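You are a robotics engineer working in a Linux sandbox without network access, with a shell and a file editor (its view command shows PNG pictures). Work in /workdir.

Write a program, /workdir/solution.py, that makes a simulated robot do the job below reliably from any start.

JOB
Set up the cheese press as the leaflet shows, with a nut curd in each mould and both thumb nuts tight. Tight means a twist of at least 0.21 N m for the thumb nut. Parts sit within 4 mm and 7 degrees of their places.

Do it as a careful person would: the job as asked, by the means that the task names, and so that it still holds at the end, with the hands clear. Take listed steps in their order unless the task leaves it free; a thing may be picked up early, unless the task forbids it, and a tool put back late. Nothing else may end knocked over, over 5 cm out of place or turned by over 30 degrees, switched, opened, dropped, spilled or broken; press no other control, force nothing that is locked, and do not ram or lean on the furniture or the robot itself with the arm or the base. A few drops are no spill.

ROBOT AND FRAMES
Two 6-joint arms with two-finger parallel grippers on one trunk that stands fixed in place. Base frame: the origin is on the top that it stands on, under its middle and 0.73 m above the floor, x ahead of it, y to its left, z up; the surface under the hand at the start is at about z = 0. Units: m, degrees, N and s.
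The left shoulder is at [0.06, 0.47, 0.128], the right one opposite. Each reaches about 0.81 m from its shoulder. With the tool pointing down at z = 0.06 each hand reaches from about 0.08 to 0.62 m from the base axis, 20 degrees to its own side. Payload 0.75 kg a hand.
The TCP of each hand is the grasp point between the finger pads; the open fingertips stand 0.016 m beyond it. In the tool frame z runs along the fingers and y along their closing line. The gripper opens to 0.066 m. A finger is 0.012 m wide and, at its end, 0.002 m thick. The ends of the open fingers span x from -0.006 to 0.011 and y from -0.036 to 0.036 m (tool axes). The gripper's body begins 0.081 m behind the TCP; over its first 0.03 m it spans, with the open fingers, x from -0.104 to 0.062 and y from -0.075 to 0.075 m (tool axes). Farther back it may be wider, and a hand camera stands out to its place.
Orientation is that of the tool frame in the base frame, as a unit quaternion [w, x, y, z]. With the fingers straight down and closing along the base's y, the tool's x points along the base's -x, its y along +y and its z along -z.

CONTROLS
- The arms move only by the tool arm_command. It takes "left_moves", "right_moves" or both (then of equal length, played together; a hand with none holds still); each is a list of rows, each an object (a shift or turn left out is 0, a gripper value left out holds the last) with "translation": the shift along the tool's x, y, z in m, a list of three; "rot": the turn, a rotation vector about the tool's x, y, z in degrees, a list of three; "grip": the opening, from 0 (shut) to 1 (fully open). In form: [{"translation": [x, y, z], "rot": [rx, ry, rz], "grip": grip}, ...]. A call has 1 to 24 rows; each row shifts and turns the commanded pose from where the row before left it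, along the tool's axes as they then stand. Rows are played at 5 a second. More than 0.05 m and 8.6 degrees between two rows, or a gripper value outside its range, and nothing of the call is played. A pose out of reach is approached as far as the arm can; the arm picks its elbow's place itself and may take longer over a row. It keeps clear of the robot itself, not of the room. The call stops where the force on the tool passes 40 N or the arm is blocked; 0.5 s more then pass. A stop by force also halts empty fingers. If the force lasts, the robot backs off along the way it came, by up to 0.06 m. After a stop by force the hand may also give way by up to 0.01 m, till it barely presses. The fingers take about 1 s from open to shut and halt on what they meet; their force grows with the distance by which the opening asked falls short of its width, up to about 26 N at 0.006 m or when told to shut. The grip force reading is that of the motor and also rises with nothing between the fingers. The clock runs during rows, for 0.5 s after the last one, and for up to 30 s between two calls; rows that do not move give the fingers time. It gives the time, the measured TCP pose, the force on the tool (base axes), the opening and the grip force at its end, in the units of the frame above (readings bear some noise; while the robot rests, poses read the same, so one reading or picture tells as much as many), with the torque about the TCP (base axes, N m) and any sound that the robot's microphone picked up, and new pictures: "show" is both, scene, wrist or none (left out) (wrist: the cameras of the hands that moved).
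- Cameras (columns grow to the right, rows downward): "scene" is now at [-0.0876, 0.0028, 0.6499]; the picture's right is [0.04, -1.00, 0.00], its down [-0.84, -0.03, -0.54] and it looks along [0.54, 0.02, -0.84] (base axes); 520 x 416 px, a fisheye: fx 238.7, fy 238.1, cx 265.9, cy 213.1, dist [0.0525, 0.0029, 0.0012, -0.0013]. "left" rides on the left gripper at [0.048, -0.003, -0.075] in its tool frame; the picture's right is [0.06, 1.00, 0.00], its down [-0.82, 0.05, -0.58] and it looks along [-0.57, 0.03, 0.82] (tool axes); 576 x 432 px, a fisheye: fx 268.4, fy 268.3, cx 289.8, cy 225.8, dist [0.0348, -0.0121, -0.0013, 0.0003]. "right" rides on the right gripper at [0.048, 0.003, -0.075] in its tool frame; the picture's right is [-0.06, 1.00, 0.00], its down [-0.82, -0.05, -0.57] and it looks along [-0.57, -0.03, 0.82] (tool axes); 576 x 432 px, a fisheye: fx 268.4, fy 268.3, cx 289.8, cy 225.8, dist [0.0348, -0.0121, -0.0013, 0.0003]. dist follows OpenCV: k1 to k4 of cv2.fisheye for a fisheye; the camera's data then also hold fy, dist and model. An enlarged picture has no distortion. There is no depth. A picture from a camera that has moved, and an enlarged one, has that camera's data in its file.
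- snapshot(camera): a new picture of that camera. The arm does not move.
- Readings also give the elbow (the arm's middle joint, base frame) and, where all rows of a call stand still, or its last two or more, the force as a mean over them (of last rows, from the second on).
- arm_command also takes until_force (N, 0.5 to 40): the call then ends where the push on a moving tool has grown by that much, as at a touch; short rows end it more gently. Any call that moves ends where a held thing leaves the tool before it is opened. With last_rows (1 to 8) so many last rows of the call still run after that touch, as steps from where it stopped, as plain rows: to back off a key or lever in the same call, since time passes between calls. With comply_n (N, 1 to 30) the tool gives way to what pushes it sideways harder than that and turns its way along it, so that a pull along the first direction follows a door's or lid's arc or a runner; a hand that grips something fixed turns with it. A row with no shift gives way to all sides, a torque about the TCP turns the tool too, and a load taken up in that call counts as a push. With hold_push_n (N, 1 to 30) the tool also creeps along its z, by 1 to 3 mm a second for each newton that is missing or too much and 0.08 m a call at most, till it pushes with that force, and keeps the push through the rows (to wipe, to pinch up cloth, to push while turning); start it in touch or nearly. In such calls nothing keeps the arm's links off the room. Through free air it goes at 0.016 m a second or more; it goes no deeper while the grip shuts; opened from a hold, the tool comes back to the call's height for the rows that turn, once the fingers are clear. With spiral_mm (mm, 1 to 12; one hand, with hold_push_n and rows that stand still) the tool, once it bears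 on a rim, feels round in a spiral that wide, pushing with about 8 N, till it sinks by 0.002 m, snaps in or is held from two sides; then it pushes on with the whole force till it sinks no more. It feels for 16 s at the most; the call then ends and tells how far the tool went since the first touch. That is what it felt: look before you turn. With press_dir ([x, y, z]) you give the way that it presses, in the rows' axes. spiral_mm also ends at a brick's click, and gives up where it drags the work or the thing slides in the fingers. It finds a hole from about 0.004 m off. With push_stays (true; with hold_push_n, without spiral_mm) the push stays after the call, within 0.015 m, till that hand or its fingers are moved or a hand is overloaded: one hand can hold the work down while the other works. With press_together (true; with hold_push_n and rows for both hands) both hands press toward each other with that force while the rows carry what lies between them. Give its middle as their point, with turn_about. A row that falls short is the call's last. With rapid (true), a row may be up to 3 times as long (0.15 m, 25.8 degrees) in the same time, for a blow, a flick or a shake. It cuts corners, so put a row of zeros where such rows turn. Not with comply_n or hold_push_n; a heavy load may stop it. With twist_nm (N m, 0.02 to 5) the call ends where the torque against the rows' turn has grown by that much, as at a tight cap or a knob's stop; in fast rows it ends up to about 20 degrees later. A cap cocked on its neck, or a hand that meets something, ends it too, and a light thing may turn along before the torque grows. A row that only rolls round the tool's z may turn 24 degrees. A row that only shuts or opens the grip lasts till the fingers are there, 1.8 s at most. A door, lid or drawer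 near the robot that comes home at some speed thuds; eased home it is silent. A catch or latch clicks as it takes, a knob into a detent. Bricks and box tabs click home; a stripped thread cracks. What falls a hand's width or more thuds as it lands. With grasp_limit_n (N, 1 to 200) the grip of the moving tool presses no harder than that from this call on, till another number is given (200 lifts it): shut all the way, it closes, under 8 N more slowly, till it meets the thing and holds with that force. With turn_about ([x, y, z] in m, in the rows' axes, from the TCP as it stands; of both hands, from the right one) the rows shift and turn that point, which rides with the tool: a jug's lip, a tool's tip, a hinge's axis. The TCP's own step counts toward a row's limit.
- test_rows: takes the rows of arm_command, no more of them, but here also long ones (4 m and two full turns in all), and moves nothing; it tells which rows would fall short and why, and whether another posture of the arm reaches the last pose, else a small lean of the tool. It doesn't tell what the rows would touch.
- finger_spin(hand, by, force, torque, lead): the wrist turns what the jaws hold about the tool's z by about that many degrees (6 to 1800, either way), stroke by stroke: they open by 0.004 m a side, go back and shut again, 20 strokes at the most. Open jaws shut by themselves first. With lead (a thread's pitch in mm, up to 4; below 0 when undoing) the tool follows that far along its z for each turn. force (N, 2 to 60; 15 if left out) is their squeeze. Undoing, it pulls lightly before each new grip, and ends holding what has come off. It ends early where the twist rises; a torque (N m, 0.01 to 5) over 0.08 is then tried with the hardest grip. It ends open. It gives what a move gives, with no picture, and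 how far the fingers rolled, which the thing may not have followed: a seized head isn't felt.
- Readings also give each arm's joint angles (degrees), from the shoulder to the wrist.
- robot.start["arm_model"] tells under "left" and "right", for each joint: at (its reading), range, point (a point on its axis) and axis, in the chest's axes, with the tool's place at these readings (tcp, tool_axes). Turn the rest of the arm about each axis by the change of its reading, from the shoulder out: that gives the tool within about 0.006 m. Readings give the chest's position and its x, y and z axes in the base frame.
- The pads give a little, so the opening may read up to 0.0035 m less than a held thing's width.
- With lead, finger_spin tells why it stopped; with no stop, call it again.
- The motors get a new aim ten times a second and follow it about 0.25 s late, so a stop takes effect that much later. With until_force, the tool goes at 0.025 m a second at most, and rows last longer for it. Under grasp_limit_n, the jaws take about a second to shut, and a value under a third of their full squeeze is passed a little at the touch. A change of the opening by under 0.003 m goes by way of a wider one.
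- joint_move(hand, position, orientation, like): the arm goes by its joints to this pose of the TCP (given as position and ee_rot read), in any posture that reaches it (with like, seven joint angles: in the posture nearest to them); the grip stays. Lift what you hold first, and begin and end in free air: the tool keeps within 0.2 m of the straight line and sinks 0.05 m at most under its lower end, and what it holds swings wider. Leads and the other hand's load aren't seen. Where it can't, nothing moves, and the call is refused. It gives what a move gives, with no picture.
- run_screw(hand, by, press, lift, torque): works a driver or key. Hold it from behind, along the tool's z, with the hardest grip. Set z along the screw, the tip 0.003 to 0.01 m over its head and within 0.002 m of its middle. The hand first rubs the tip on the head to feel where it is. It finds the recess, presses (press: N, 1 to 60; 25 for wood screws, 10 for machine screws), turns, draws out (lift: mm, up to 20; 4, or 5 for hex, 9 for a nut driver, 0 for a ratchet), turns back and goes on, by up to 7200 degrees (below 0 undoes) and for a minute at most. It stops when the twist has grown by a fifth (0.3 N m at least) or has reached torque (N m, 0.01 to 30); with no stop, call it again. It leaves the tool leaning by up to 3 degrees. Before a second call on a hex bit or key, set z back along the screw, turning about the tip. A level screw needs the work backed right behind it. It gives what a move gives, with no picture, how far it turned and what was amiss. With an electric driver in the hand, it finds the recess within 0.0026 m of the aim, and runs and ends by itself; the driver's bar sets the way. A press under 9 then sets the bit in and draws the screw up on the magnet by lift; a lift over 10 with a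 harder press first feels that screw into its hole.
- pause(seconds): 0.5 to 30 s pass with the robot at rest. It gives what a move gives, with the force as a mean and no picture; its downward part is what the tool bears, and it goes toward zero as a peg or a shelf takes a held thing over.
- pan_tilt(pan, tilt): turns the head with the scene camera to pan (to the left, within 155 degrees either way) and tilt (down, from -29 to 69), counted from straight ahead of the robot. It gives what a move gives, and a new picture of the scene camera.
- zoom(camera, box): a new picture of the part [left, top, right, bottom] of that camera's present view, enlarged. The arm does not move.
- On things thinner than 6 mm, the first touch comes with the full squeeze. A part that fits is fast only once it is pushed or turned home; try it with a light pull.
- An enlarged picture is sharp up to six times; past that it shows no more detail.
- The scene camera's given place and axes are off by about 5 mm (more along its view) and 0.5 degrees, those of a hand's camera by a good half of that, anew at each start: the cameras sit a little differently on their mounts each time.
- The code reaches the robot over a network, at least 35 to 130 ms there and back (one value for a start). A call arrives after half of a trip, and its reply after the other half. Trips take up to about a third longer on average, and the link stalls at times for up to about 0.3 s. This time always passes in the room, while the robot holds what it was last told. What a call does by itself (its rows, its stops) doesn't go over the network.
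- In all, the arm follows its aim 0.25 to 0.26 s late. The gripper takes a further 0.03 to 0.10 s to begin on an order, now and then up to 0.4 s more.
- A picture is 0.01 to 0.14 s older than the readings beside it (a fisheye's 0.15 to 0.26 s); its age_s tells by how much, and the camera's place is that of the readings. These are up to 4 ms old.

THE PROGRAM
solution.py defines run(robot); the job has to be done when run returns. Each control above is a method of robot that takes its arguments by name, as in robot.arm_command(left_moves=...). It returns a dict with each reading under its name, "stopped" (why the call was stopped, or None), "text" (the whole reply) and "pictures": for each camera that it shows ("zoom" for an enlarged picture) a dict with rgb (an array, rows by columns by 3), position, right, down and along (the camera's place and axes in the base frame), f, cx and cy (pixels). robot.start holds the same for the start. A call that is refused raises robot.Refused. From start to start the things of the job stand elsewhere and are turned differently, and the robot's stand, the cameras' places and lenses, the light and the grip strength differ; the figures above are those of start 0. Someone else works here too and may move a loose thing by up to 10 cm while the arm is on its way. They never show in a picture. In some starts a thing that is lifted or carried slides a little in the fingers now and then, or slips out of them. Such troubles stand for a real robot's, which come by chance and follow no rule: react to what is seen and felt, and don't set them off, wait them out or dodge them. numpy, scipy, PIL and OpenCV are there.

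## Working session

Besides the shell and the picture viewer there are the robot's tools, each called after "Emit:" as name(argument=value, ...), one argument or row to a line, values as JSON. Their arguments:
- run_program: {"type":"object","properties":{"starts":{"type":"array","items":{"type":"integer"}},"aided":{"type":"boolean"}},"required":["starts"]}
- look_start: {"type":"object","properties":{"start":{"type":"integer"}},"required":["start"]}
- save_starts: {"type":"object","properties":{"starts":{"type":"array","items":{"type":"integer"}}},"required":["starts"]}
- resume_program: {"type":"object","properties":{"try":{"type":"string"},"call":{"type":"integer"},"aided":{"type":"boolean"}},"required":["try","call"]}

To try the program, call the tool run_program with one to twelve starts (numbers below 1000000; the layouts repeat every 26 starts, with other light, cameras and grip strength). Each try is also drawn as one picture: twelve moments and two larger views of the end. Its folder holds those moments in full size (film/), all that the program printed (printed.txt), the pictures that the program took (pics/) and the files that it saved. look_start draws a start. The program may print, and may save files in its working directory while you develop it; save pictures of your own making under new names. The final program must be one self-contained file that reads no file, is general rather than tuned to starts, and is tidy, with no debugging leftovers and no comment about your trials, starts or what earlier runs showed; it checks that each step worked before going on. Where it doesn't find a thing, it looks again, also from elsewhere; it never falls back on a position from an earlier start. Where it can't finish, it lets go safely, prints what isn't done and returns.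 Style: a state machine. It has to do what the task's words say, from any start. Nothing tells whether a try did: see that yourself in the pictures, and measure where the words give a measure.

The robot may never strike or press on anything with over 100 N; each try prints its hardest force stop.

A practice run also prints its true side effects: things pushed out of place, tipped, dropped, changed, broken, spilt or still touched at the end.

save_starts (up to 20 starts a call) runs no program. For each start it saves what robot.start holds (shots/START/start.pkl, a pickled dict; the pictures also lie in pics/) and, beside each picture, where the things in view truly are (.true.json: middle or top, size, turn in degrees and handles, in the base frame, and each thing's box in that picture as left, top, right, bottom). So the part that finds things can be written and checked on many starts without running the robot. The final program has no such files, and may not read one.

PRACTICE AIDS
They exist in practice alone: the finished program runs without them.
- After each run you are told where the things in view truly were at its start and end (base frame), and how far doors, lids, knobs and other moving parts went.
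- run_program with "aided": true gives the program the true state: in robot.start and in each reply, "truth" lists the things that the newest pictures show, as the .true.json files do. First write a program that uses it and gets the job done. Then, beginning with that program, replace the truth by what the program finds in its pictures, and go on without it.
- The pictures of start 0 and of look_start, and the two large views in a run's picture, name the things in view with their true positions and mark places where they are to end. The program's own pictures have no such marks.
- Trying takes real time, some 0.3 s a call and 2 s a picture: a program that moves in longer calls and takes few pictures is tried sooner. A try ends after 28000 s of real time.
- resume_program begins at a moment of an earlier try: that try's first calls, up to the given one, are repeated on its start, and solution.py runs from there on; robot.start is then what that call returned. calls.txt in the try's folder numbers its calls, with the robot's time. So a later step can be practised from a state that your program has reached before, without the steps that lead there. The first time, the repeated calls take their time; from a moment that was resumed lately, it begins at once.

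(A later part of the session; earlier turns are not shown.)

```bash
cd /workdir && cat src/4_table.py src/5_arm.py
```

```text
# ---------------------------------------------------------------- the map of the table

Sighting = namedtuple("Sighting", "score thing")
LIKELY, CERTAIN = 1.0, 1.35  # scores of a sighting: up to 1 for its edges and up to 1 for its colour


def best_of(sightings, count=1):
    return sorted(itertools.starmap(Sighting, sightings), key=lambda sighting: -sighting.score)[:count]


class Table:
    """What is known of the room: board, press base, leaflet, the loose parts and the seated ones."""

    def __init__(self, robot, arms):
        self.robot = robot
        self.fixtures = [Thing("flange", frame())]
        self.fixtures += [Thing("pedestal", frame(place=arm.shoulder * [1, 1, 0])) for arm in arms]
        self.board = self.base = self.leaflet = self.overview = None
        self.chart = self.chart_at_grasp = None
        self.loose, self.seated = [], {}
        self.doubtful = set()  # the steps whose parts may or may not be in their seats
        self.refuted = []  # the loose parts that were not as they seemed
        self.astray = set()  # the kinds of which a part has gone astray, and may now rest in any way
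        self.side_views = []  # from the resting hands, to confirm such a part

    @property
    def open_steps(self):
        return [step for step in STEPS if step not in self.seated]

    def next_up(self):
        """The open steps of the kind that comes next, and the loose parts of that kind."""
        kinds = [kind for kind, _ in self.open_steps[:1]]
        return ([step for step in self.open_steps if step[0] in kinds],
                [part for part in self.loose if part.kind in kinds])

    def skipped(self):
        """The open steps that would have to go under a part that is seated."""
        return [step for step in self.open_steps if any(goes_over(later, step) for later in self.seated)]

    def askew(self):
        """The moulds that stand tipped on their discs, with their steps."""
        return {part: step for part in self.loose for step in self.open_steps
                if part.kind == step[0] == "mould" and norm(part.foot - self.seat(step)[:3, 3]) < 12 * MM}

    def foreseen(self, kind):
        """The table as it will be when the parts of a kind have their turn."""
        later, earlier = copy.copy(self), list(PARTS)[:list(PARTS).index(kind)]
        later.seated = {step: Thing(step[0], self.seat(step)) for step in STEPS if step[0] in earlier} | self.seated
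        later.loose = [part for part in self.loose if part.kind not in earlier]
        return later

    @property
    def press(self):
        return [self.base, *self.seated.values()]

    @property
    def things(self):
        return [self.board, *self.press, *self.loose]

    def beyond(self, thing, points):
        """How far points lie outside the outline of the board or the base; below zero inside it."""
        gaps = np.abs(moved(inverse(thing.pose), points)[..., :2]) - thing.shapes[0].half[:2]
        return norm(np.maximum(gaps, 0)) + np.minimum(gaps.max(-1), 0)

    def bare_ground(self, points, margin=0.0):
        return BOARD_TOP * (self.beyond(self.board, points) < margin)

    def ground(self, points, margin=0.0):
        plate = points[..., 2] - moved(inverse(self.base.pose), points)[..., 2] + PLATE * MM
        return np.where(self.beyond(self.base, points) < margin, plate, self.bare_ground(points, margin))

    def obstacles(self, without=()):
        things = [Thing("trunk", frame()), *self.fixtures, self.leaflet, *self.press, *self.loose]
        return np.vstack([thing.skin() for thing in things if thing not in without])

    def guides(self, step):
        return [thing for key, thing in self.seated.items() if key == (PARTS[step[0]].guide, step[1])]

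    def seat(self, step):
        """The pose at which a part belongs; what goes over a disc or into a mould follows that."""
        kind, end = step
        place = np.array([end * PARTS[kind].x, 0, PARTS[kind].seat]) * MM
        for guide in self.guides(step):
            place[:2] = moved(inverse(self.base.pose), guide.foot)[:2]
        return self.base.pose @ frame(place=place)

    # Finding things

    def survey(self):
        """Maps everything anew with the scene camera."""
        wide = View(self.robot.pan_tilt(pan=0, tilt=57)["pictures"]["scene"], "scene")
        if self.overview:
            wide.pose = self.overview.pose @ inverse(self.overview.given) @ wide.given
        self.read(wide, self.closeups(wide, (0.17, 0.4), 120))

    def closeups(self, wide, distances, half_width):
        return [wide.zoom(self.robot, wide.project(X * x) + (column, 0))
                for x in distances for column in range(-half_width, half_width + 1, 80)]

    def whole_chart(self):
        """The scene camera's chart of the table out to its edges."""
        return Chart(self.overview, self.closeups(self.overview, (0, 0.17, 0.4), 200))

    def read(self, wide, closeups):
        if not self.overview:
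            self.board = self.find_board(Chart(wide, closeups))
            fit = Fit(closeups, [self.board], leeway([6, 6, 9], 0.6), wide.eye, starts=60, spacing=10)
            if fit.support < 0.3:
                raise Setback("the prep board is not to be seen")
            fit.move_cameras([wide, *closeups])
        self.overview = wide
        self.chart = chart = Chart(wide, closeups)
        self.board = self.refined(chart, self.board, sliding(2, 0.3)).thing
        self.find_base(chart)
        self.find_leaflet(chart)
        self.check_seats(chart)
        for thing in [*self.fixtures, self.leaflet, *self.press]:
            chart.explain(thing)
        for kind in ("bar", "disc", "curd", "follower", "mould", "spring", "nut"):
            self.find_loose(chart, kind)

    def look_for(self, kind, chart):
        """Adds what a further picture shows of a missing part."""
        if self.doubtful:
            self.check_seats(chart)
        for thing in [*self.fixtures, self.leaflet, *self.press, *self.loose]:
            chart.explain(thing)
        self.astray.add(kind)
        self.find_loose(chart, kind)

    def take(self, part, step):
        self.loose.remove(part)
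        self.doubtful |= {step} - {None}
        self.chart_at_grasp = self.chart

    def refute(self, part):
        self.loose.remove(part)
        self.refuted.append(part)
        self.astray.add(part.kind)

    def refined(self, chart, thing, spread, starts=12):
        others = [other for other in self.things if other and other.kind != thing.kind]
        views = chart.views + self.side_views * (thing.kind in self.astray)
        fit, thing = fitted(views, thing, spread, thing.middle if thing.kind in PARTS else thing.foot, others, starts)
        return Sighting(fit.support, thing)

    @staticmethod
    def find_board(chart):
        patches, count = ndimage.label(ndimage.binary_opening(coloured_like("board", chart.numbers), iterations=2))
        if not count:
            raise Setback("the prep board is not to be seen")
        sizes = np.bincount(patches[patches > 0])
        middle, sides, yaw = cv2.minAreaRect(np.float32(chart.POINTS[sizes[patches] > sizes.max() / 20][:, :2]))
        return Thing("board", frame(turn(Z * (yaw + 90 * (sides[0] < sides[1]))), (*middle, 0)))

    def find_leaflet(self, chart):
        """The leaflet leans back on its stand behind the board; the arms have to keep clear of it."""
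        behind = self.board.pose[:3, 1] * np.sign(self.board.pose[0, 1])
        leaning = frame(turn(Z * (heading(behind) - 90)) @ turn(X * 54.7)) @ frame(place=SHAPES["leaflet"][0].half * Y)
        guesses = [frame(turn(Z * yaw), self.board.foot + 0.21 * behind) @ leaning for yaw in range(-4, 5, 2)]
        (_, self.leaflet), = best_of(chart.matches(Thing("leaflet", pose), 0.12)[0] for pose in guesses)

    def find_base(self, chart):
        """Follows the base with all that is on it; where it fits poorly, looks for a better place."""
        score, base = self.refined(chart, self.as_lit(self.base), sliding(1.5, 0.7)) if self.base else (0, None)
        if score < 0.65:
            (score, base), = best_of([(score + 0.05, base), self.scan_for_base(chart)])
        if score < 0.35:
            raise Setback("the press base is not to be seen")
        self.base = self.base or Thing("base", base.pose)
        ends = frame(turn(Z * 180 * (base.pose[:3, 0] @ self.base.pose[:3, 0] < 0)))
        motion = base.pose @ ends @ inverse(self.base.pose)
        for thing in self.press:
            thing.pose = motion @ thing.pose

    def as_lit(self, base):
        """The base as the scene camera shows it: in a glare, its outline is that of the flat part of its top."""
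        view, points = self.overview, base.skin()
        glaring = tones(view.colours(view.project(points)[None]))[0, :, 0] > view.green[0] + 0.55
        seen = view.sees(points, self.seated.values())
        plate = Block(247, 87, PLATE) if (glaring & seen).sum() > 0.4 * seen.sum() else SHAPES["base"][0]
        return Thing("base", base.pose, [plate, *SHAPES["base"][1:]])

    def scan_for_base(self, chart):
        place = self.board.foot + BOARD_TOP * Z
        plates = [Thing("base", frame(turn(Z * yaw), place), SHAPES["base"][:1]) for yaw in range(0, 180, 4)]
        hints = best_of((chart.matches(plate, 0.4)[0] for plate in plates), 3)
        found, = best_of(self.refined(chart, self.as_lit(plate), sliding(3, 2), 40)
                         for _, hint in hints for plate in standing(hint, self.bare_ground))
        base = found.thing
        if base.axis[2] < 0.9999:  # it rests on the table and on the board's edge
            base = min(standing(base, self.bare_ground), key=lambda guess: angle_between(guess.axis, found.thing.axis))
            return self.refined(chart, base, leeway([1, 1, 0.2], 0.5), 60)
        if base.foot[2] < MM or self.beyond(self.board, base.skin()).max() < 10 * MM:
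            return found
        dipped = self.dipped(chart, base)
        return dipped if angle_between(Z, dipped.thing.axis) > 0.4 else found

    def dipped(self, chart, base):
        """Fits a base that juts over an edge of the board: it may dip toward that edge, about its far side."""
        points = moved(inverse(self.board.pose), base.skin())
        out = max((X, Y, -X, -Y), key=lambda side: (points @ side).max() - abs(side @ self.board.shapes[0].half))
        out = self.board.pose[:3, :3] @ out
        hinge = base.foot + out * (((base.skin() - base.foot) @ out).min() + 20 * MM)
        fit = Fit(chart.views, [base], leeway([2, 2, 0.1], [0.05, 1, 0.6], turn(Z * heading(out))), hinge, starts=60)
        return Sighting(fit.support, base.at(fit.motion @ base.pose))

    def check_seats(self, chart):
        """Follows the seated parts within their play, and looks whether they are really there."""
        for step in [step for step in STEPS[::-1] if step in self.seated or step in self.doubtful]:
            if step in self.seated and any(goes_over(later, step) for later in self.doubtful):
                continue
            part, spread = Thing(step[0], self.seat(step)), sliding(0.7, 0.1)
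            known = self.seated.pop(step, part)
            if part.kind == "nut":
                part, spread = known, leeway([0.2, 0.2, 1], 0.1, self.base.pose)
            fit, part = fitted(chart.views, part, spread, part.middle, self.things, starts=12)
            coloured = colour_match(chart.views, part, self.things) > 0.4
            if coloured and fit.support > (0.3 if part.kind == "curd" else 0.45):
                self.doubtful.discard(step)
            elif fit.count > 60 and fit.support < 0.3:
                self.doubtful.add(step)
            if step not in self.doubtful:
                self.seated[step] = part if fit.support > 0.5 else known

    def find_loose(self, chart, kind):
        """Finds the parts of a kind that are not seated. One that is hidden now is taken to be where it was seen."""
        count = sum(step[0] == kind for step in self.open_steps)
        known = [part for part in self.loose if part.kind == kind]
        self.loose = [part for part in self.loose if part.kind != kind]
        found = [Sighting(LIKELY, part) if chart.hides(part) else self.rated(chart, part, 0.7) for part in known]
        if sum(score > CERTAIN for score, _ in found) < count:
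            found = [(score + 0.2, part) for score, part in found if score >= LIKELY] + self.scan(chart, kind)
        for score, part in best_of(found, len(found)):
            if score >= LIKELY and count and all(norm(part.middle - other.middle) > 15 * MM for other in self.loose):
                self.loose.append(part)
                chart.explain(part)
                count -= 1

    def scan(self, chart, kind):
        """Sightings of a kind of part anywhere in a chart."""
        count = 4
        if kind in self.astray:
            count, chart = 8, chart.reopened(self.chart_at_grasp)
            for part in [part for part in self.press if part.kind == kind]:
                chart.explain(part)
        samples = [part.at(shifted(part.pose, self.board.foot + BOARD_TOP * Z)) for part in upright(kind, 4)]
        hints = best_of((match for sample in samples for match in chart.matches(sample, 0.7, count)), count)
        found = [self.identify(chart, hint) for score, hint in hints if score > 0.15]
        for step in [step for step in self.doubtful if step[0] == kind == "mould"]:  # it may be tipped on its disc
            support, mould = self.refined(chart, Thing(kind, self.seat(step)), leeway(3, 7), 300)
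            found.append(Sighting(2 * support * (colour_match(chart.views, mould, self.things) > 0.4), mould))
        return found

    def rated(self, chart, guess, doubt):
        """A part fitted near a guess, with how well its edges and its colour agree with the pictures."""
        support, part = self.refined(chart, guess, resting_leeway(guess, doubt, chart.eye))
        if part.kind == "spring":
            support += 3 * coil_match(chart.views, part, self.things) - 0.7
        if part.kind in self.astray:
            support -= self.denial(part)
        refuted = sum(norm(part.middle - other.middle) < 6 * MM and angle_between(part.axis, other.axis) < 10
                      for other in self.refuted)
        return Sighting(support + chart.matches(part, 0)[0][0] - 0.1 * (part.axis[2] < 0.99) - 0.2 * refuted, part)

    def denial(self, part):
        """How strongly it speaks against a sighting that it lacks its colour from aside, or reaches into the press."""
        colour = colour_match(self.side_views, part, self.things) if self.side_views else 1
        inside = np.any([thing.blocks(part.middle, part.core()) for thing in self.press], axis=0)
        return max(0.5 - colour, 0) + inside.mean()

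    def identify(self, chart, hint):
        """How a part rests near the place of a hint: standing, lying, or propped on something."""
        best = Sighting(0.0, hint)
        _, hint = chart.matches(hint, 0.025)[0]
< truncated lines 276-289 >
...e[:2], self.ground(hint.middle)], hint.kind in self.astray
        usual = likeliest(standing(hint, self.ground))
        usual += [part.flipped() for part in usual if astray and part.kind in ONE_WAY_UP]
        yield usual, 1.5, 0
        if hint.kind != "bar":
            yield likeliest(toppled(hint.kind, 15), place), 1.5, 0
        if astray:
            guesses, props = usual + likeliest(propped(hint), place, 10), cKDTree(self.obstacles())
            sight = (chart.eye - hint.middle) / (chart.eye - hint.middle)[2]
            raised = [part.at(shifted(part.pose, sight * rise * MM)) for part in guesses for rise in range(12, 130, 12)]
            raised = [part for part in raised if props.query(part.skin())[0].min() < 6 * MM]
            yield sorted(guesses + raised, key=self.denial)[:24], 4, 0.12


def standing(hint, ground):
    """The ways in which a thing stands on its underside about there: on the lowest plane over the ground."""
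    flat, boxy = frame(turn(Z * heading(hint.pose[:3, 0])), hint.foot * [1, 1, 0]), isinstance(hint.shapes[0], Block)
    if boxy:
        sole = np.mgrid[-1:1:60j, -1:1:40j, 0:1].reshape(3, -1).T * hint.shapes[0].half @ flat[:3, :3].T
    else:
        sole = np.vstack([ring(24) * share * tube.radius + tube.low * Z
                          for tube in hint.shapes for share in np.linspace(0.05, 0.95, 10)])
    planes = []
    for nudge in np.vstack([0 * X, ring(4) * 6 * MM]):
        foot = flat[:3, 3] + nudge
        heights = ground(foot + sole)
        plane = Z * heights[0]
        if np.ptp(heights) > MM:
            plane = linprog(Z, -sole * [1, 1, 0] - Z, sole[:, 2] - heights, bounds=(None, None)).x
        if all(norm((plane - other) * [0.03, 0.03, 1]) > 2 * MM for other in planes):
            planes.append(plane)
            rotation = swing(Z, Z - plane * [1, 1, 0]) @ flat[:3, :3]
            if not boxy:
                rotation = turn(Z * heading(-plane)) @ turn(Y * angle_between(Z, rotation[:, 2]))
            yield hint.at(frame(rotation, foot + plane * Z))


def tilted(kind, tilts, yaws):
    """A part that rests over the origin, in each of these attitudes."""
    parts = [Thing(kind, frame(turn(Z * yaw) @ turn(Y * tilt))) for tilt in tilts for yaw in yaws]
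    return [part.at(shifted(part.pose, -np.r_[part.middle[:2], part.skin()[:, 2].min()])) for part in parts]


def upright(kind, yaw_step):
    return tilted(kind, [0], range(0, 180, yaw_step if kind == "bar" else 180))


def toppled(kind, yaw_step):
    return tilted(kind, SIDE_TILTS.get(kind, [90]), range(0, 360 if kind in ONE_WAY_UP else 180, yaw_step))


def propped(hint):
    if hint.kind == "bar":
        return tilted("bar", range(-24, 25, 5), heading(hint.pose[:3, 0]) + np.arange(-16, 17, 4))
    return tilted(hint.kind, range(16, 170 if hint.kind in ONE_WAY_UP else 90, 21), range(0, 360, 24))


def resting_leeway(part, shift, eye):
    """How far a resting part may be off its supposed pose, given a doubt in mm about its place.

    With a great doubt it may rest on anything, and so be nearer to the eye that saw it or farther off.
    """
    if shift > 3:
        return leeway([2, 2, shift], 3 if part.kind == "bar" else 7, swing(Z, eye - part.middle))
    if abs(part.axis[2]) > 0.9995:
        return leeway([shift, shift, 0.2], [0.1, 0.1, shift])
    if any(abs(angle_between(Z, part.axis) - tilt) < 2 for tilt in SIDE_TILTS.get(part.kind, [90])):
        return leeway([shift, shift, 0.3], [0.5, 0.5, 4 * shift])
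    return leeway([shift, shift, 0.5], shift * (0.7 if part.kind == "bar" else 1.5))


# ---------------------------------------------------------------- the arms

UPPER_ARM, FOREARM, HAND, CRANK = 0.3059, 0.3, 0.1997, 11.24
WIDEST, LONGEST_ROW = 66 * MM, 48 * MM
DOWN = np.diag([-1.0, 1.0, -1.0])
JOINT_LIMITS = np.array([(-150, -65, 21, -85, 20, -165), (150, 67, 157, 85, 121, 165)])
SIDE_LEAN = 7.5  # how far the upper arm may lean out sideways, as the robot may stand beside a wall


class Arm:
    """One arm: its kinematics, the errors of its readings, its moves and its camera.

    `read` is the tool's pose as the motors tell it, `tool` where it truly is on the map, `aim` the
    commanded joint angles, and `held` the part between the fingers, with its pose in the tool frame.
    """

    def __init__(self, robot, side):
        self.robot, self.side = robot, side
        self.shoulder = np.add(robot.start["arm_model"][side]["point"][1], robot.start["chest position"])
        self.errors, self.variance = np.zeros(24), np.eye(24)
        self.held = self.mount = self.green = None
        self.mishaps = []  # the poses aimed at when something went wrong
        self.take_in(robot.start)
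        self.aim = self.goal = self.seen_at = self.joints

    def take_in(self, reply):
        w, x, y, z = reply[self.side + "_ee_rot"]
        self.read = frame(Rotation.from_quat([x, y, z, w]).as_matrix(), reply[self.side + "_position"])
        self.joints = self.joints_of(self.read)
        self.opening, self.push = reply[self.side + "_width"], reply[self.side + "_wrist_force"][2]
        self.reply = reply

    # Kinematics

    def joints_of(self, pose):
        wrist = moved(pose, -HAND * Z) - self.shoulder
        bend = np.arccos(np.clip((wrist @ wrist - UPPER_ARM ** 2 - FOREARM ** 2) / (2 * UPPER_ARM * FOREARM), -1, 1))
        lift = np.arctan2(norm(wrist[:2]), wrist[2])
        lift -= np.arctan2(FOREARM * np.sin(bend), UPPER_ARM + FOREARM * np.cos(bend))
        waist, lift, bend = heading(wrist), np.degrees(lift), np.degrees(bend)
        rest = (turn(Z * waist) @ turn(Y * (lift + bend))).T @ pose[:3, :3]
        return np.array([waist, lift - CRANK, bend + CRANK, heading(rest[:, 2]), angle_between(Z, rest[:, 2]),
                         heading(rest[2] * [-1, 1, 1])])

    def links(self, joints):
        """The tool's pose, and each joint's axis and a point on it."""
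        waist = turn(Z * joints[0])
        forearm = waist @ turn(Y * (joints[1] + joints[2]))
        hand = forearm @ turn(Z * joints[3]) @ turn(Y * joints[4])
        elbow = self.shoulder + UPPER_ARM * waist @ turn(Y * (joints[1] + CRANK)) @ Z
        wrist = elbow + FOREARM * forearm @ Z
        return (frame(hand @ turn(Z * joints[5]), wrist + HAND * hand @ Z),
                np.array([Z, waist @ Y, waist @ Y, forearm @ Z, hand @ Y, hand @ Z]),
                np.array([self.shoulder, self.shoulder, elbow, wrist, wrist, wrist]))

    def pose_of(self, joints):
        return self.links(joints)[0]

    def spare(self, pose):
        """How far the joints stay from their limits at a true pose; below zero it is out of reach."""
        joints = self.joints_of(self.read_for(pose))
        lean = (joints[1] + CRANK) * np.sin(np.radians(joints[0])) * np.sign(self.shoulder[1])
        return min(*(joints - JOINT_LIMITS[0]), *(JOINT_LIMITS[1] - joints), SIDE_LEAN - lean)

    def unease(self, pose):
        """The cost of a stretched elbow, a twisted wrist, a hand close to its shoulder, and mishaps at that pose."""
        read = self.read_for(pose)
        joints = self.joints_of(read)
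        room = norm((moved(read, list(itertools.product(*np.transpose(BODY_BOXES[0]) * MM))) - self.shoulder)[:, :2])
        changes = [inverse(pose) @ mishap for mishap in self.mishaps]
        mishaps = sum(norm(change[:3, 3]) < 25 * MM and norm(turn_vector(change)) < 28 for change in changes)
        return ((max(0, 50 - joints[2]) / 5) ** 2 + (joints[5] / 150) ** 2 + 30 * ramp(room.min(), 0.13, 0.1) ** 2
                + 4 * mishaps)

    # The errors of the readings: an offset of each joint, of the tool and of the map, and a rest
    # that holds near the posture of the last picture. A Kalman filter learns them.

    def nearness(self, joints):
        return np.exp(-(norm((joints - self.seen_at) * [1, 1, 1, 1, 1, 0.4]) / 40) ** 2)

    def effects(self, read):
        joints = self.joints_of(read)
        _, axes, points = self.links(joints)
        by_joints = np.hstack([np.radians(np.cross(axes, read[:3, 3] - points)), axes]).T
        return np.hstack([by_joints * [0.8, 0.6, 0.8, 2.5, 2, 2.5], leeway(0.7, 0.3, read), leeway([6, 6, 2], 0.35),
                          leeway(0.8, 0.25) * self.nearness(joints)])

    def true_of(self, read):
        error = self.effects(read) @ self.errors
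        return frame(turn(error[3:]) @ read[:3, :3], read[:3, 3] + error[:3])

    def read_for(self, pose):
        read = pose
        for _ in range(3):
            error = self.effects(read) @ self.errors
            read = frame(turn(-error[3:]) @ pose[:3, :3], pose[:3, 3] - error[:3])
        return read

    @property
    def tool(self):
        return self.true_of(self.read)

    @property
    def load(self):
        """The held part where it is on the map, in a list that is empty if there is none."""
        return [self.held.at(self.tool @ self.held.pose)] if self.held else []

    # The camera

    def picture(self):
        view = View(self.robot.snapshot(camera=self.side)["pictures"][self.side], self.side, self.green)
        if self.mount is None:
            fingers = Thing("fingers", self.read, [finger_edges(self.opening)])
            fit = Fit([view], [fingers], leeway(3, 0.1), view.eye)
            if fit.support < 0.6:
                raise Setback(f"the {self.side} camera does not show its fingers clearly")
            self.mount, self.green = inverse(fit.motion @ self.read) @ view.pose, Chart(view).views[0].green
        view.pose = self.tool @ self.mount
        mask_fingers(view, self.tool, self.opening)
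        return view

    def look(self, things):
        """Learns from the known things in a picture where the hand truly is; if they don't fit, it looks again."""
        fading = np.r_[np.ones(18), np.full(6, 0.9 * self.nearness(self.joints))]
        self.errors, self.seen_at = self.errors * fading, self.joints
        self.variance = self.variance * np.outer(fading, fading) + np.diag(1 - fading ** 2)
        effects = self.effects(self.read)
        expected, place = effects @ self.variance @ effects.T, self.tool[:3, 3]
        for doubt, starts, enough in ((1.5, 60, 0.35), (4, 500, 0.55)):
            view = self.picture()
            fit = Fit([view], things, doubt * np.linalg.cholesky(expected), place, self.load, starts, spacing=7)
            if fit.support > enough:
                change = np.r_[moved(fit.motion, place) - place, turn_vector(fit.motion)]
                gain = self.variance @ effects.T @ np.linalg.inv(expected + 9 * fit.variance)
                self.errors = self.errors - gain @ change
                self.variance = self.variance - gain @ effects @ self.variance
                view.pose = self.tool @ self.mount
                break
        return view

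    # Moves. `goal` holds the joint angles last asked for. Coming down, the arm rests near its aim;
    # on the way up, friction holds the shoulder and the elbow back, so their aim has to lead.

    def lead(self, joints):
        return np.array([0, -0.6 - 3.2 * norm((self.pose_of(joints)[:3, 3] - self.shoulder)[:2]), -0.6, 0, 0, 0])

    def command(self, rows, **options):
        self.take_in(self.robot.arm_command(**{self.side + "_moves": rows}, **options))
        short = "out of reach" in self.reply["text"] and any("rot" in row for row in rows)
        stop = self.reply["stopped"] or "falls short of its aim" * short
        if stop:
            self.aim = self.goal = self.joints
        if stop and "torque grew" not in stop:
            raise Setback(f"the {self.side} arm {stop}")

    def play(self, aims, paces=LONGEST_ROW):
        rows = []
        for aim, pace in zip(aims, np.broadcast_to(paces, len(aims))):
            change = inverse(self.pose_of(self.aim)) @ self.pose_of(aim)
            count = 1 + int(max(norm(change[:3, 3]) / pace, norm(turn_vector(change)) / 8.4))
            shift, spin = change[:3, 3] / count, turn_vector(change) / count
            rows += [{"translation": (turn(-spin * i) @ shift).tolist(), "rot": spin.tolist()} for i in range(count)]
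            self.aim = aim
        rows.append({})
        for first in range(0, len(rows), 24):
            self.command(rows[first:first + 24])

    def line(self, poses, pace):
        path = []
        for end in map(self.read_for, poses):
            start = self.pose_of(self.goal)
            shift, spin = end[:3, 3] - start[:3, 3], turn_vector(end @ inverse(start))
            count = 1 + int(max(norm(shift), norm(spin) * 3.2 * MM) / pace)
            path += [self.joints_of(frame(turn(spin * share) @ start[:3, :3], start[:3, 3] + shift * share))
                     for share in np.arange(1, count + 1) / count]
            self.goal = path[-1]
        return path

    def go(self, up=(), down=(), pace=25 * MM):
        """Moves in straight lines, first up and across through some true poses, then down through others."""
        rising, sinking = self.line(up, pace), np.reshape(self.line(down, pace / 2), (-1, 6))
        sinking[::-1, 1] = np.minimum.accumulate(sinking[::-1, 1])  # a shoulder that overshoots would not come back
        rising += list(sinking[:1]) if rising else []
        self.play([*(joints + self.lead(joints) for joints in rising), *sinking],
                  [LONGEST_ROW] * len(rising) + [max(0.6 * pace, 10 * MM)] * len(sinking))

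    def accept(self, share=1.0):
        """After a descent in free air: lets the next move make up for a share of what this one missed."""
        self.aim = self.goal = self.goal + share * (self.joints - self.goal)

    def creep(self, pose):
        self.go(down=[pose], pace=8 * MM)
        self.accept(0.55)

    def stir(self, radius):
        """Leads the fingertips once round a small circle by the wrist alone, whose joints hardly stick."""
        pose, wrist = self.pose_of(self.aim), self.links(self.aim)[2][-1]
        tilts = np.degrees(radius / HAND) * (ring(10) + 0.7 * np.outer(np.tile(ring(5)[:, 1], 2), Z))
        self.play([self.joints_of(about(turn(tilt), wrist) @ pose) for tilt in (*tilts, tilts[0], 0 * Z)])

    def poise(self, shift=0.0):
        """Aims so that the hand neither sinks nor rises by itself while its wrist rolls."""
        self.goal = self.joints_of(shifted(self.pose_of(self.goal), shift))
        self.play([self.goal + self.lead(self.goal) / 2])

    def grip(self, opening, **options):
        self.command([{"grip": float(np.clip(opening / WIDEST, 0, 1))}, {}], **options)

    def roll(self, angle, opening=None, **options):
        """Rolls the wrist, after setting the fingers if an opening is given. Returns the twist then felt."""
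        count = 1 + int(abs(angle) / 23.9)
        rows = [] if opening is None else [{"grip": opening / WIDEST}]
        self.aim, self.goal = (joints + angle * np.eye(6)[5] for joints in (self.aim, self.goal))
        self.command(rows + [{"rot": [0, 0, float(angle / count)]}] * count + [{}], **options)
        return self.reply[self.side + "_torque"][2]
```

Emit:
resume_program(
  try="042_start40",
  call=300,
)

```text
start 40: the program ran to its end; ended at 1153 s after 483 calls; force stops 0; side effects: press ram on the floor; picture: runs/043_start40/film.png
truly, at the start (base frame, m): press base middle [0.164, 0.152, 0.079], turned -89.0 degrees; drain disc middle [0.206, -0.116, 0.015], turned -17.0 degrees; drain disc middle [0.301, -0.317, 0.015], turned -91.0 degrees; cheese mould middle [0.507, 0.312, 0.035], turned -137.0 degrees; cheese mould middle [0.484, -0.238, 0.035], turned 2.0 degrees; nut curd middle [0.397, 0.279, 0.024], turned -33.0 degrees; nut curd middle [0.176, -0.341, 0.02], turned 147.0 degrees; wooden follower middle [0.322, 0.262, 0.028], turned 109.0 degrees; wooden follower middle [0.267, -0.207, 0.028], turned -50.0 degrees; press spring middle [0.225, 0.318, 0.022], turned -59.0 degrees; press spring middle [0.283, -0.016, 0.022], turned 7.0 degrees; cross bar middle [0.405, 0.015, 0.016], turned -100.0 degrees; thumb nut middle [0.291, 0.36, 0.012], turned 147.0 degrees; thumb nut middle [0.507, -0.316, 0.018], turned 134.0 degrees; red cloth middle [0.339, -0.514, 0.005], its own corners [[0.474, -0.444, 0.001], [0.467, -0.589, 0.001], [0.217, -0.615, 0.001], [0.209, -0.478, 0.001]], 56% lying open; cream cloth middle [0.357, 0.5, 0.009], its own corners [[0.234, 0.405, 0.001], [0.241, 0.556, 0.001], [0.479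, 0.6, 0.001], [0.478, 0.44, 0.001]], 43% lying open
truly, at the end (base frame, m): press base middle [0.119, 0.145, 0.079], turned -65.0 degrees; drain disc middle [0.139, 0.105, 0.028], turned -82.0 degrees; drain disc middle [0.103, 0.181, 0.025], turned 135.0 degrees; cheese mould middle [0.033, 0.089, 0.028], turned -68.0 degrees; cheese mould middle [0.235, 0.179, 0.039], turned -143.0 degrees; nut curd middle [0.029, 0.147, 0.014], turned 32.0 degrees; nut curd middle [0.07, 0.101, 0.025], turned 98.0 degrees; wooden follower middle [-0.117, 0.093, -0.712], turned -140.0 degrees; wooden follower middle [0.012, 0.076, 0.019], turned -28.0 degrees; press spring middle [0.225, 0.318, 0.022], turned -58.0 degrees; press spring middle [0.16, 0.057, 0.142], turned 46.0 degrees; cross bar middle [0.196, 0.147, 0.104], turned -112.0 degrees; thumb nut middle [0.29, 0.361, 0.012], turned 147.0 degrees; thumb nut middle [0.507, -0.316, 0.018], turned 134.0 degrees; cream cloth middle [0.357, 0.5, 0.009], its own corners [[0.234, 0.405, 0.001], [0.241, 0.556, 0.001], [0.479, 0.6, 0.001], [0.478, 0.44, 0.001]], 43% lying open; red cloth middle [0.339, -0.514, 0.005], its own corners [[0.474, -0.444, 0.001], [0.467, -0.589, 0.001], [0.217, -0.615, 0.001], [0.209, -0.478, 0.001]], 56% lying open
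Setback in reach: the mould is no longer where it was
Setback in lower: the mould is not seen in the fingers
Setback in survey: the left arm stopped in row 7 (left hand): the held thing left the tool; the commanded pose is now the measured one
Setback in prepare: a mould is missing under other parts
Setback in prepare: a mould is missing under other parts
Setback in prepare: a mould is missing under other parts
Setback in prepare: a mould is missing under other parts
Setback in prepare: a mould is missing under other parts
Not done: 1 x mould to be put on the press; 1 x follower to be put on the press; 2 x spring to be put on the press; 2 x nut to be put on the press; 2 x nut to be tightened
```

View /workdir/runs/043_start40/film.png

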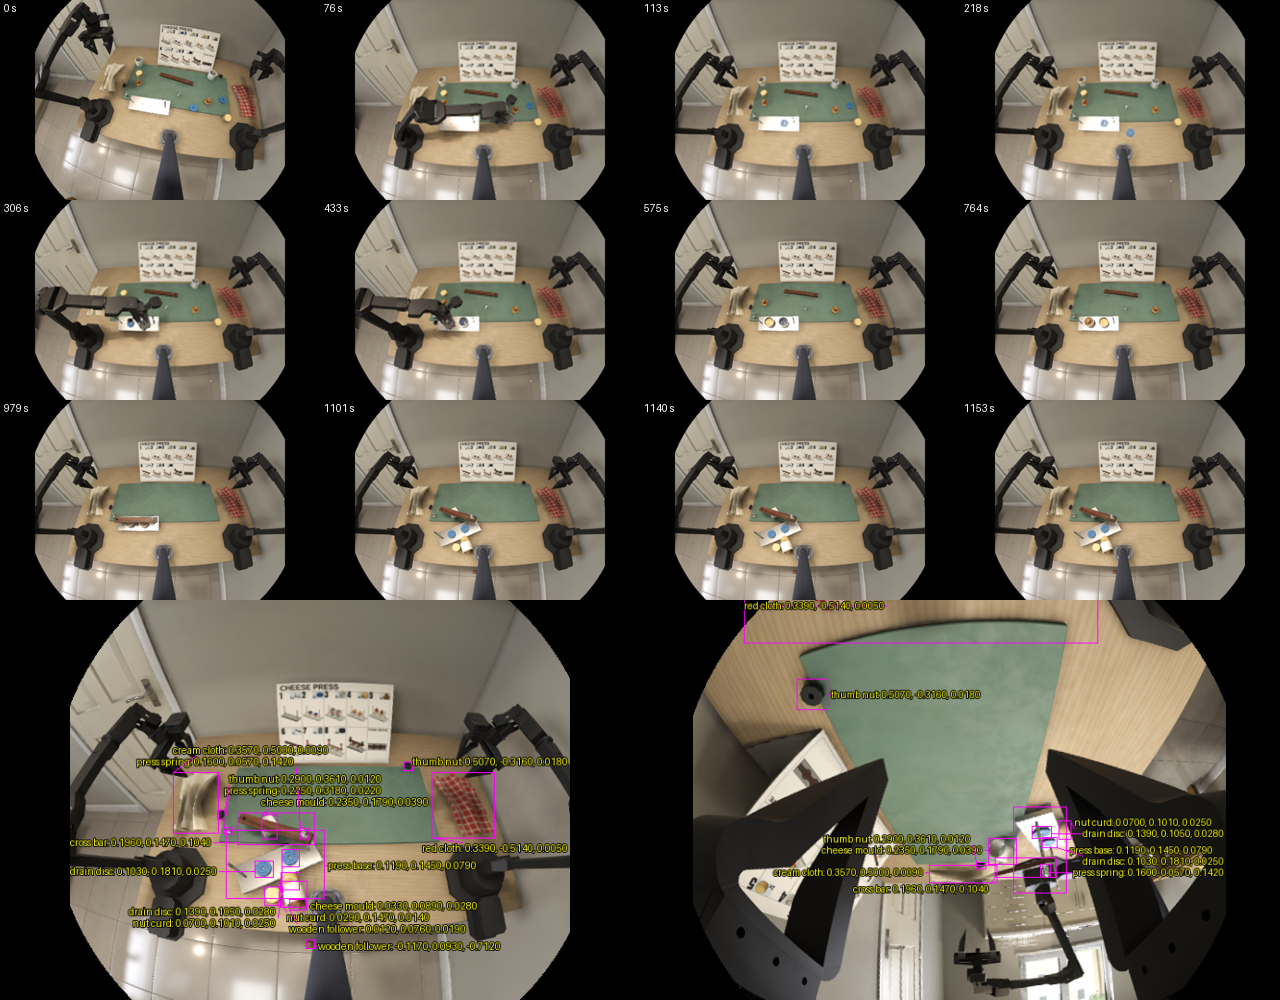

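```bash
cd /workdir && ls runs/043_start40 && cat exp/trace.py && cat exp/seg.py && wc -l runs/043_start40/log.txt
```

```text
calls.txt
film
film.png
log.txt
pics
printed.txt
rec.pkl
solution.py
states.pkl
# ---- dev tracing
import pickle,time,sys,traceback,os
np.set_printoptions(precision=1,suppress=True,linewidth=200)
_F=None
def P(*a):
    global _F
    if _F is None: _F=open(globals().get('LOGNAME','log.txt'),'w')
    __builtins__['print'](*a,file=_F,flush=True) if isinstance(__builtins__,dict) else __builtins__.print(*a,file=_F,flush=True)
_print=print
def print(*a):
    P('!!',*a,'|',fits()); _print(*a)
    if sys.exc_info()[0] not in (None,Setback): P('!! EXC',traceback.format_exc())
class Rec:
    def __init__(s,robot):
        s.r=robot; s.Refused=robot.Refused; s.start=robot.start; s.n=globals().get('N0',0); s.clock=0; s.f=open('rec.pkl','wb'); s.put('start',{},robot.start); Rec.me=s
    def put(s,name,k,r):
        if isinstance(r,dict):
            s.clock=r.get('clock',s.clock)
            r=dict(r); r['pictures']={c:{**p,'rgb':cv2.imencode('.png',p['rgb'],[cv2.IMWRITE_PNG_COMPRESSION,1])[1]} for c,p in (r.get('pictures') or {}).items()}
        pickle.dump((name,k,r),s.f); s.f.flush()
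    def __getattr__(s,name):
        def call(**k):
            s.n+=1
            try: r=getattr(s.r,name)(**k)
            except s.Refused as e: s.put(name,k,str(e)); raise
            s.put(name,k,r)
            extra=[l for l in r['text'].split('\n') if not l.startswith(('left_','right_','chest','head','clock','stops so','left joints','right joints'))]
            if name not in('snapshot','zoom','pan_tilt') and extra: P('      TEXT',s.n,name,extra)
            return r
        return call
def _wrap(cls,name,after=None,before=None):
    if not hasattr(cls,name): return
    f=getattr(cls,name)
    def g(s,*a,**k):
        if before: before(s,*a,**k)
        r=f(s,*a,**k)
        if after: after(s,r,*a,**k)
        return r
    g.__name__=name; setattr(cls,name,g)
FITS=[]
def _fit(s,r,views,things,spread,pivot,others=(),*a,**k):
    s.tag='%s:%.2f/%d%s'%(things[0].kind if len(things)==1 else 'all' if things[0].kind=='board' else 'press',s.support,s.count,str((moved(s.motion,pivot)-pivot)*1000).replace(' ',',').replace(',,',',').replace('[,','['))
    FITS.append(s.tag)
    if 'ONFIT' in globals(): ONFIT(s,views,things,others)
_wrap(Fit,'__init__',_fit)
def fits():
    t=' '.join(FITS[-7:]); FITS.clear(); return t
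_S=open('states.pkl','wb')
def _enter(j,name):
    FITS.clear(); P('[%d %.0fs] %s'%(Rec.me.n,Rec.me.clock,name)); pickle.dump((Rec.me.n,name,dump_job(j)),_S); _S.flush()
def rel(j):
    r=inverse(j.seat)@j.arm.load[0].pose
    return 'rel %s tilt %s%s'%(r[:3,3]*1000,np.degrees(r[:2,2]),' yaw %.2f'%(wrap(2*heading(r[:3,0]))/2) if j.kind=='bar' else '')
for _n in 'begin survey search reach grasp lift square_up carry align lower perch run_down tighten leave release recover put_aside finish'.split():
    _wrap(Job,_n,before=lambda s,_n=_n:_enter(s,_n))
_wrap(Job,'prepare',lambda s,r:r==s.reach and P('== %s %s %s cost %.1f at %s tilt %.0f pitch %.0f x %.0f spot %s'%(s.kind,s.plan.step,s.arm.side,s.plan.cost,s.plan.part.foot*1000,angle_between(Z,s.plan.part.axis),angle_between(-Z,s.plan.hold[:3,2]),s.plan.hold[0,3]*1000,s.plan.spot and s.plan.spot.foot*1000)))
_wrap(Job,'find_part',lambda s,r,p:P('   part',Rec.me.n,'off',(inverse(s.goal)@s.arm.tool)[:3,3]*1000,fits()))
_wrap(Job,'lift',lambda s,r:P('   held',Rec.me.n,'w %.1f'%(s.arm.opening*1000),s.arm.held.foot*1000,np.degrees(s.arm.held.axis[:2]),fits()))
_wrap(Job,'measure',lambda s,r:P('   meas',Rec.me.n,rel(s),'miss %.1f'%(s.miss*1000),'held',s.arm.held.foot*1000,fits()))
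def _cg(s,r):
    c=sys._getframe(2).f_code.co_name
    if c in('lower','align'): P('     ',c,rel(s),'F',s.arm.reply[s.arm.side+'_wrist_force'])
_wrap(Job,'check_grip',_cg)
_wrap(Arm,'stir',before=lambda s,r:P('      lower STIR rel [%.1f] tilt'%(r*1000)))
_wrap(Job,'lower',lambda s,r:P('   end',Rec.me.n,rel(s),'held',s.arm.held.foot*1000,fits()))
_cm=colour_match
def colour_match(*a):
    r=_cm(*a); FITS.append('col%.2f'%r); return r
_wrap(Table,'check_seats',before=lambda s,c:(setattr(s,'_b',''.join(FITS[-1:])),FITS.clear(),setattr(s,'_d',set(s.doubtful))),after=lambda s,r,c:P('   seat',s._d,'OK' if not s.doubtful else 'NOT SEEN %s'%s.doubtful,s._b,' '.join(f.split('[')[0].replace(':0.',':').replace('col0.','c') for f in FITS),[(k[0][0]+str(k[1]),*np.round(moved(inverse(s.base.pose),p.foot)*1000,1).tolist()) for k,p in s.seated.items()][-3:]))
def _sv(s,r):
    now={}
    for p in [s.base]+s.loose: now[(p.kind,*np.round(p.middle*1000).astype(int).tolist(),int(angle_between(Z,p.axis)))]=p
    old=getattr(s,'_old',{}); s._old=now
    P('   map',len(s.loose),'of',len(s.open_steps),[k for k in now if not any(k[0]==o[0] and np.abs(np.subtract(k[1:],o[1:])).max()<4 for o in old)])
_wrap(Table,'survey',_sv); _wrap(Table,'look_for',lambda s,r,*a:_sv(s,r))
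TW=[]
_wrap(Arm,'roll',lambda s,r,a,**k:TW.append('%.0f:%.2f/%.0f'%(a,r,s.opening*1000)))
def _es(s,r,*a):
    P('   stroke',Rec.me.n,' '.join(TW),'tool',moved(inverse(s.table.seated[s.plan.step].pose),s.arm.tool[:3,3])*1000); TW.clear()
_wrap(Job,'end_stroke',_es)
_wrap(Job,'perch',lambda s,r:P('== perch',s.plan.step,s.arm.side,'stroke %.0f'%s.plan.stroke,'lean %.0f'%angle_between(-Z,s.plan.tool[:3,2]),s.arm.joints))
def _resume(robot):
    j=load_job(STATE,robot); j.begin=getattr(j,STATE_NAME)
    for k,v in vars(Job(robot)).items(): vars(j).setdefault(k,v)
    j0=Job(robot)
    for o,n in zip([j.table,*j.arms],[j0.table,*j0.arms]):
        for k,v in vars(n).items(): vars(o).setdefault(k,v)
    for t in [*j.table.things,j.table.leaflet,*[a.held for a in j.arms if a.held]]: t.shapes=SHAPES[t.kind]
    if 'PATCH' in globals(): PATCH(j)
    j.run()
_run=run
def run(robot):
    try: _resume(Rec(robot)) if 'STATE' in globals() else _run(Rec(robot))
    except Exception as e: P(traceback.format_exc()); _print('CRASH',repr(e)); raise SystemExit(1)
# compact view of an insertion: python3 exp/seg.py RUN CALL  (the plan that contains CALL)
import sys,re
L=open('runs/%s/log.txt'%sys.argv[1]).read().split('\n'); N=int(sys.argv[2]); s=0
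for i,l in enumerate(L):
    if l.startswith('=='): s=i
    if l.startswith('[') and int(l.split()[0][1:])>=N: break
out=[L[s]]; low=[]
q=lambda t:re.sub(r'\[ +','[',re.sub(' +',' ',t))
for k,l in enumerate(L[s+1:],s+1):
    if l.startswith('      lower'): low.append(l); continue
    if low:
        out.append('   low '+' '.join(q(re.search(r'rel (\[.*?\])',x)[1]) for x in (low if len(low)<4 else low[:1]+low[-2:]))+q(low[-1][low[-1].index(' tilt'):])); low=[]
    if l.startswith('   meas') and L[k+1].endswith('lower'): out.append(re.sub(r'(\w\w)\w*:0\.(\d+)/(\d+)\[.*?\]',r'\1\2/\3',q(l)))
    if l.startswith('   held'): out.append(q(l)[:60])
    if l.endswith(('release','recover')): break
print('\n'.join(out[:int((sys.argv+[99])[3])]))
328 runs/043_start40/log.txt
```

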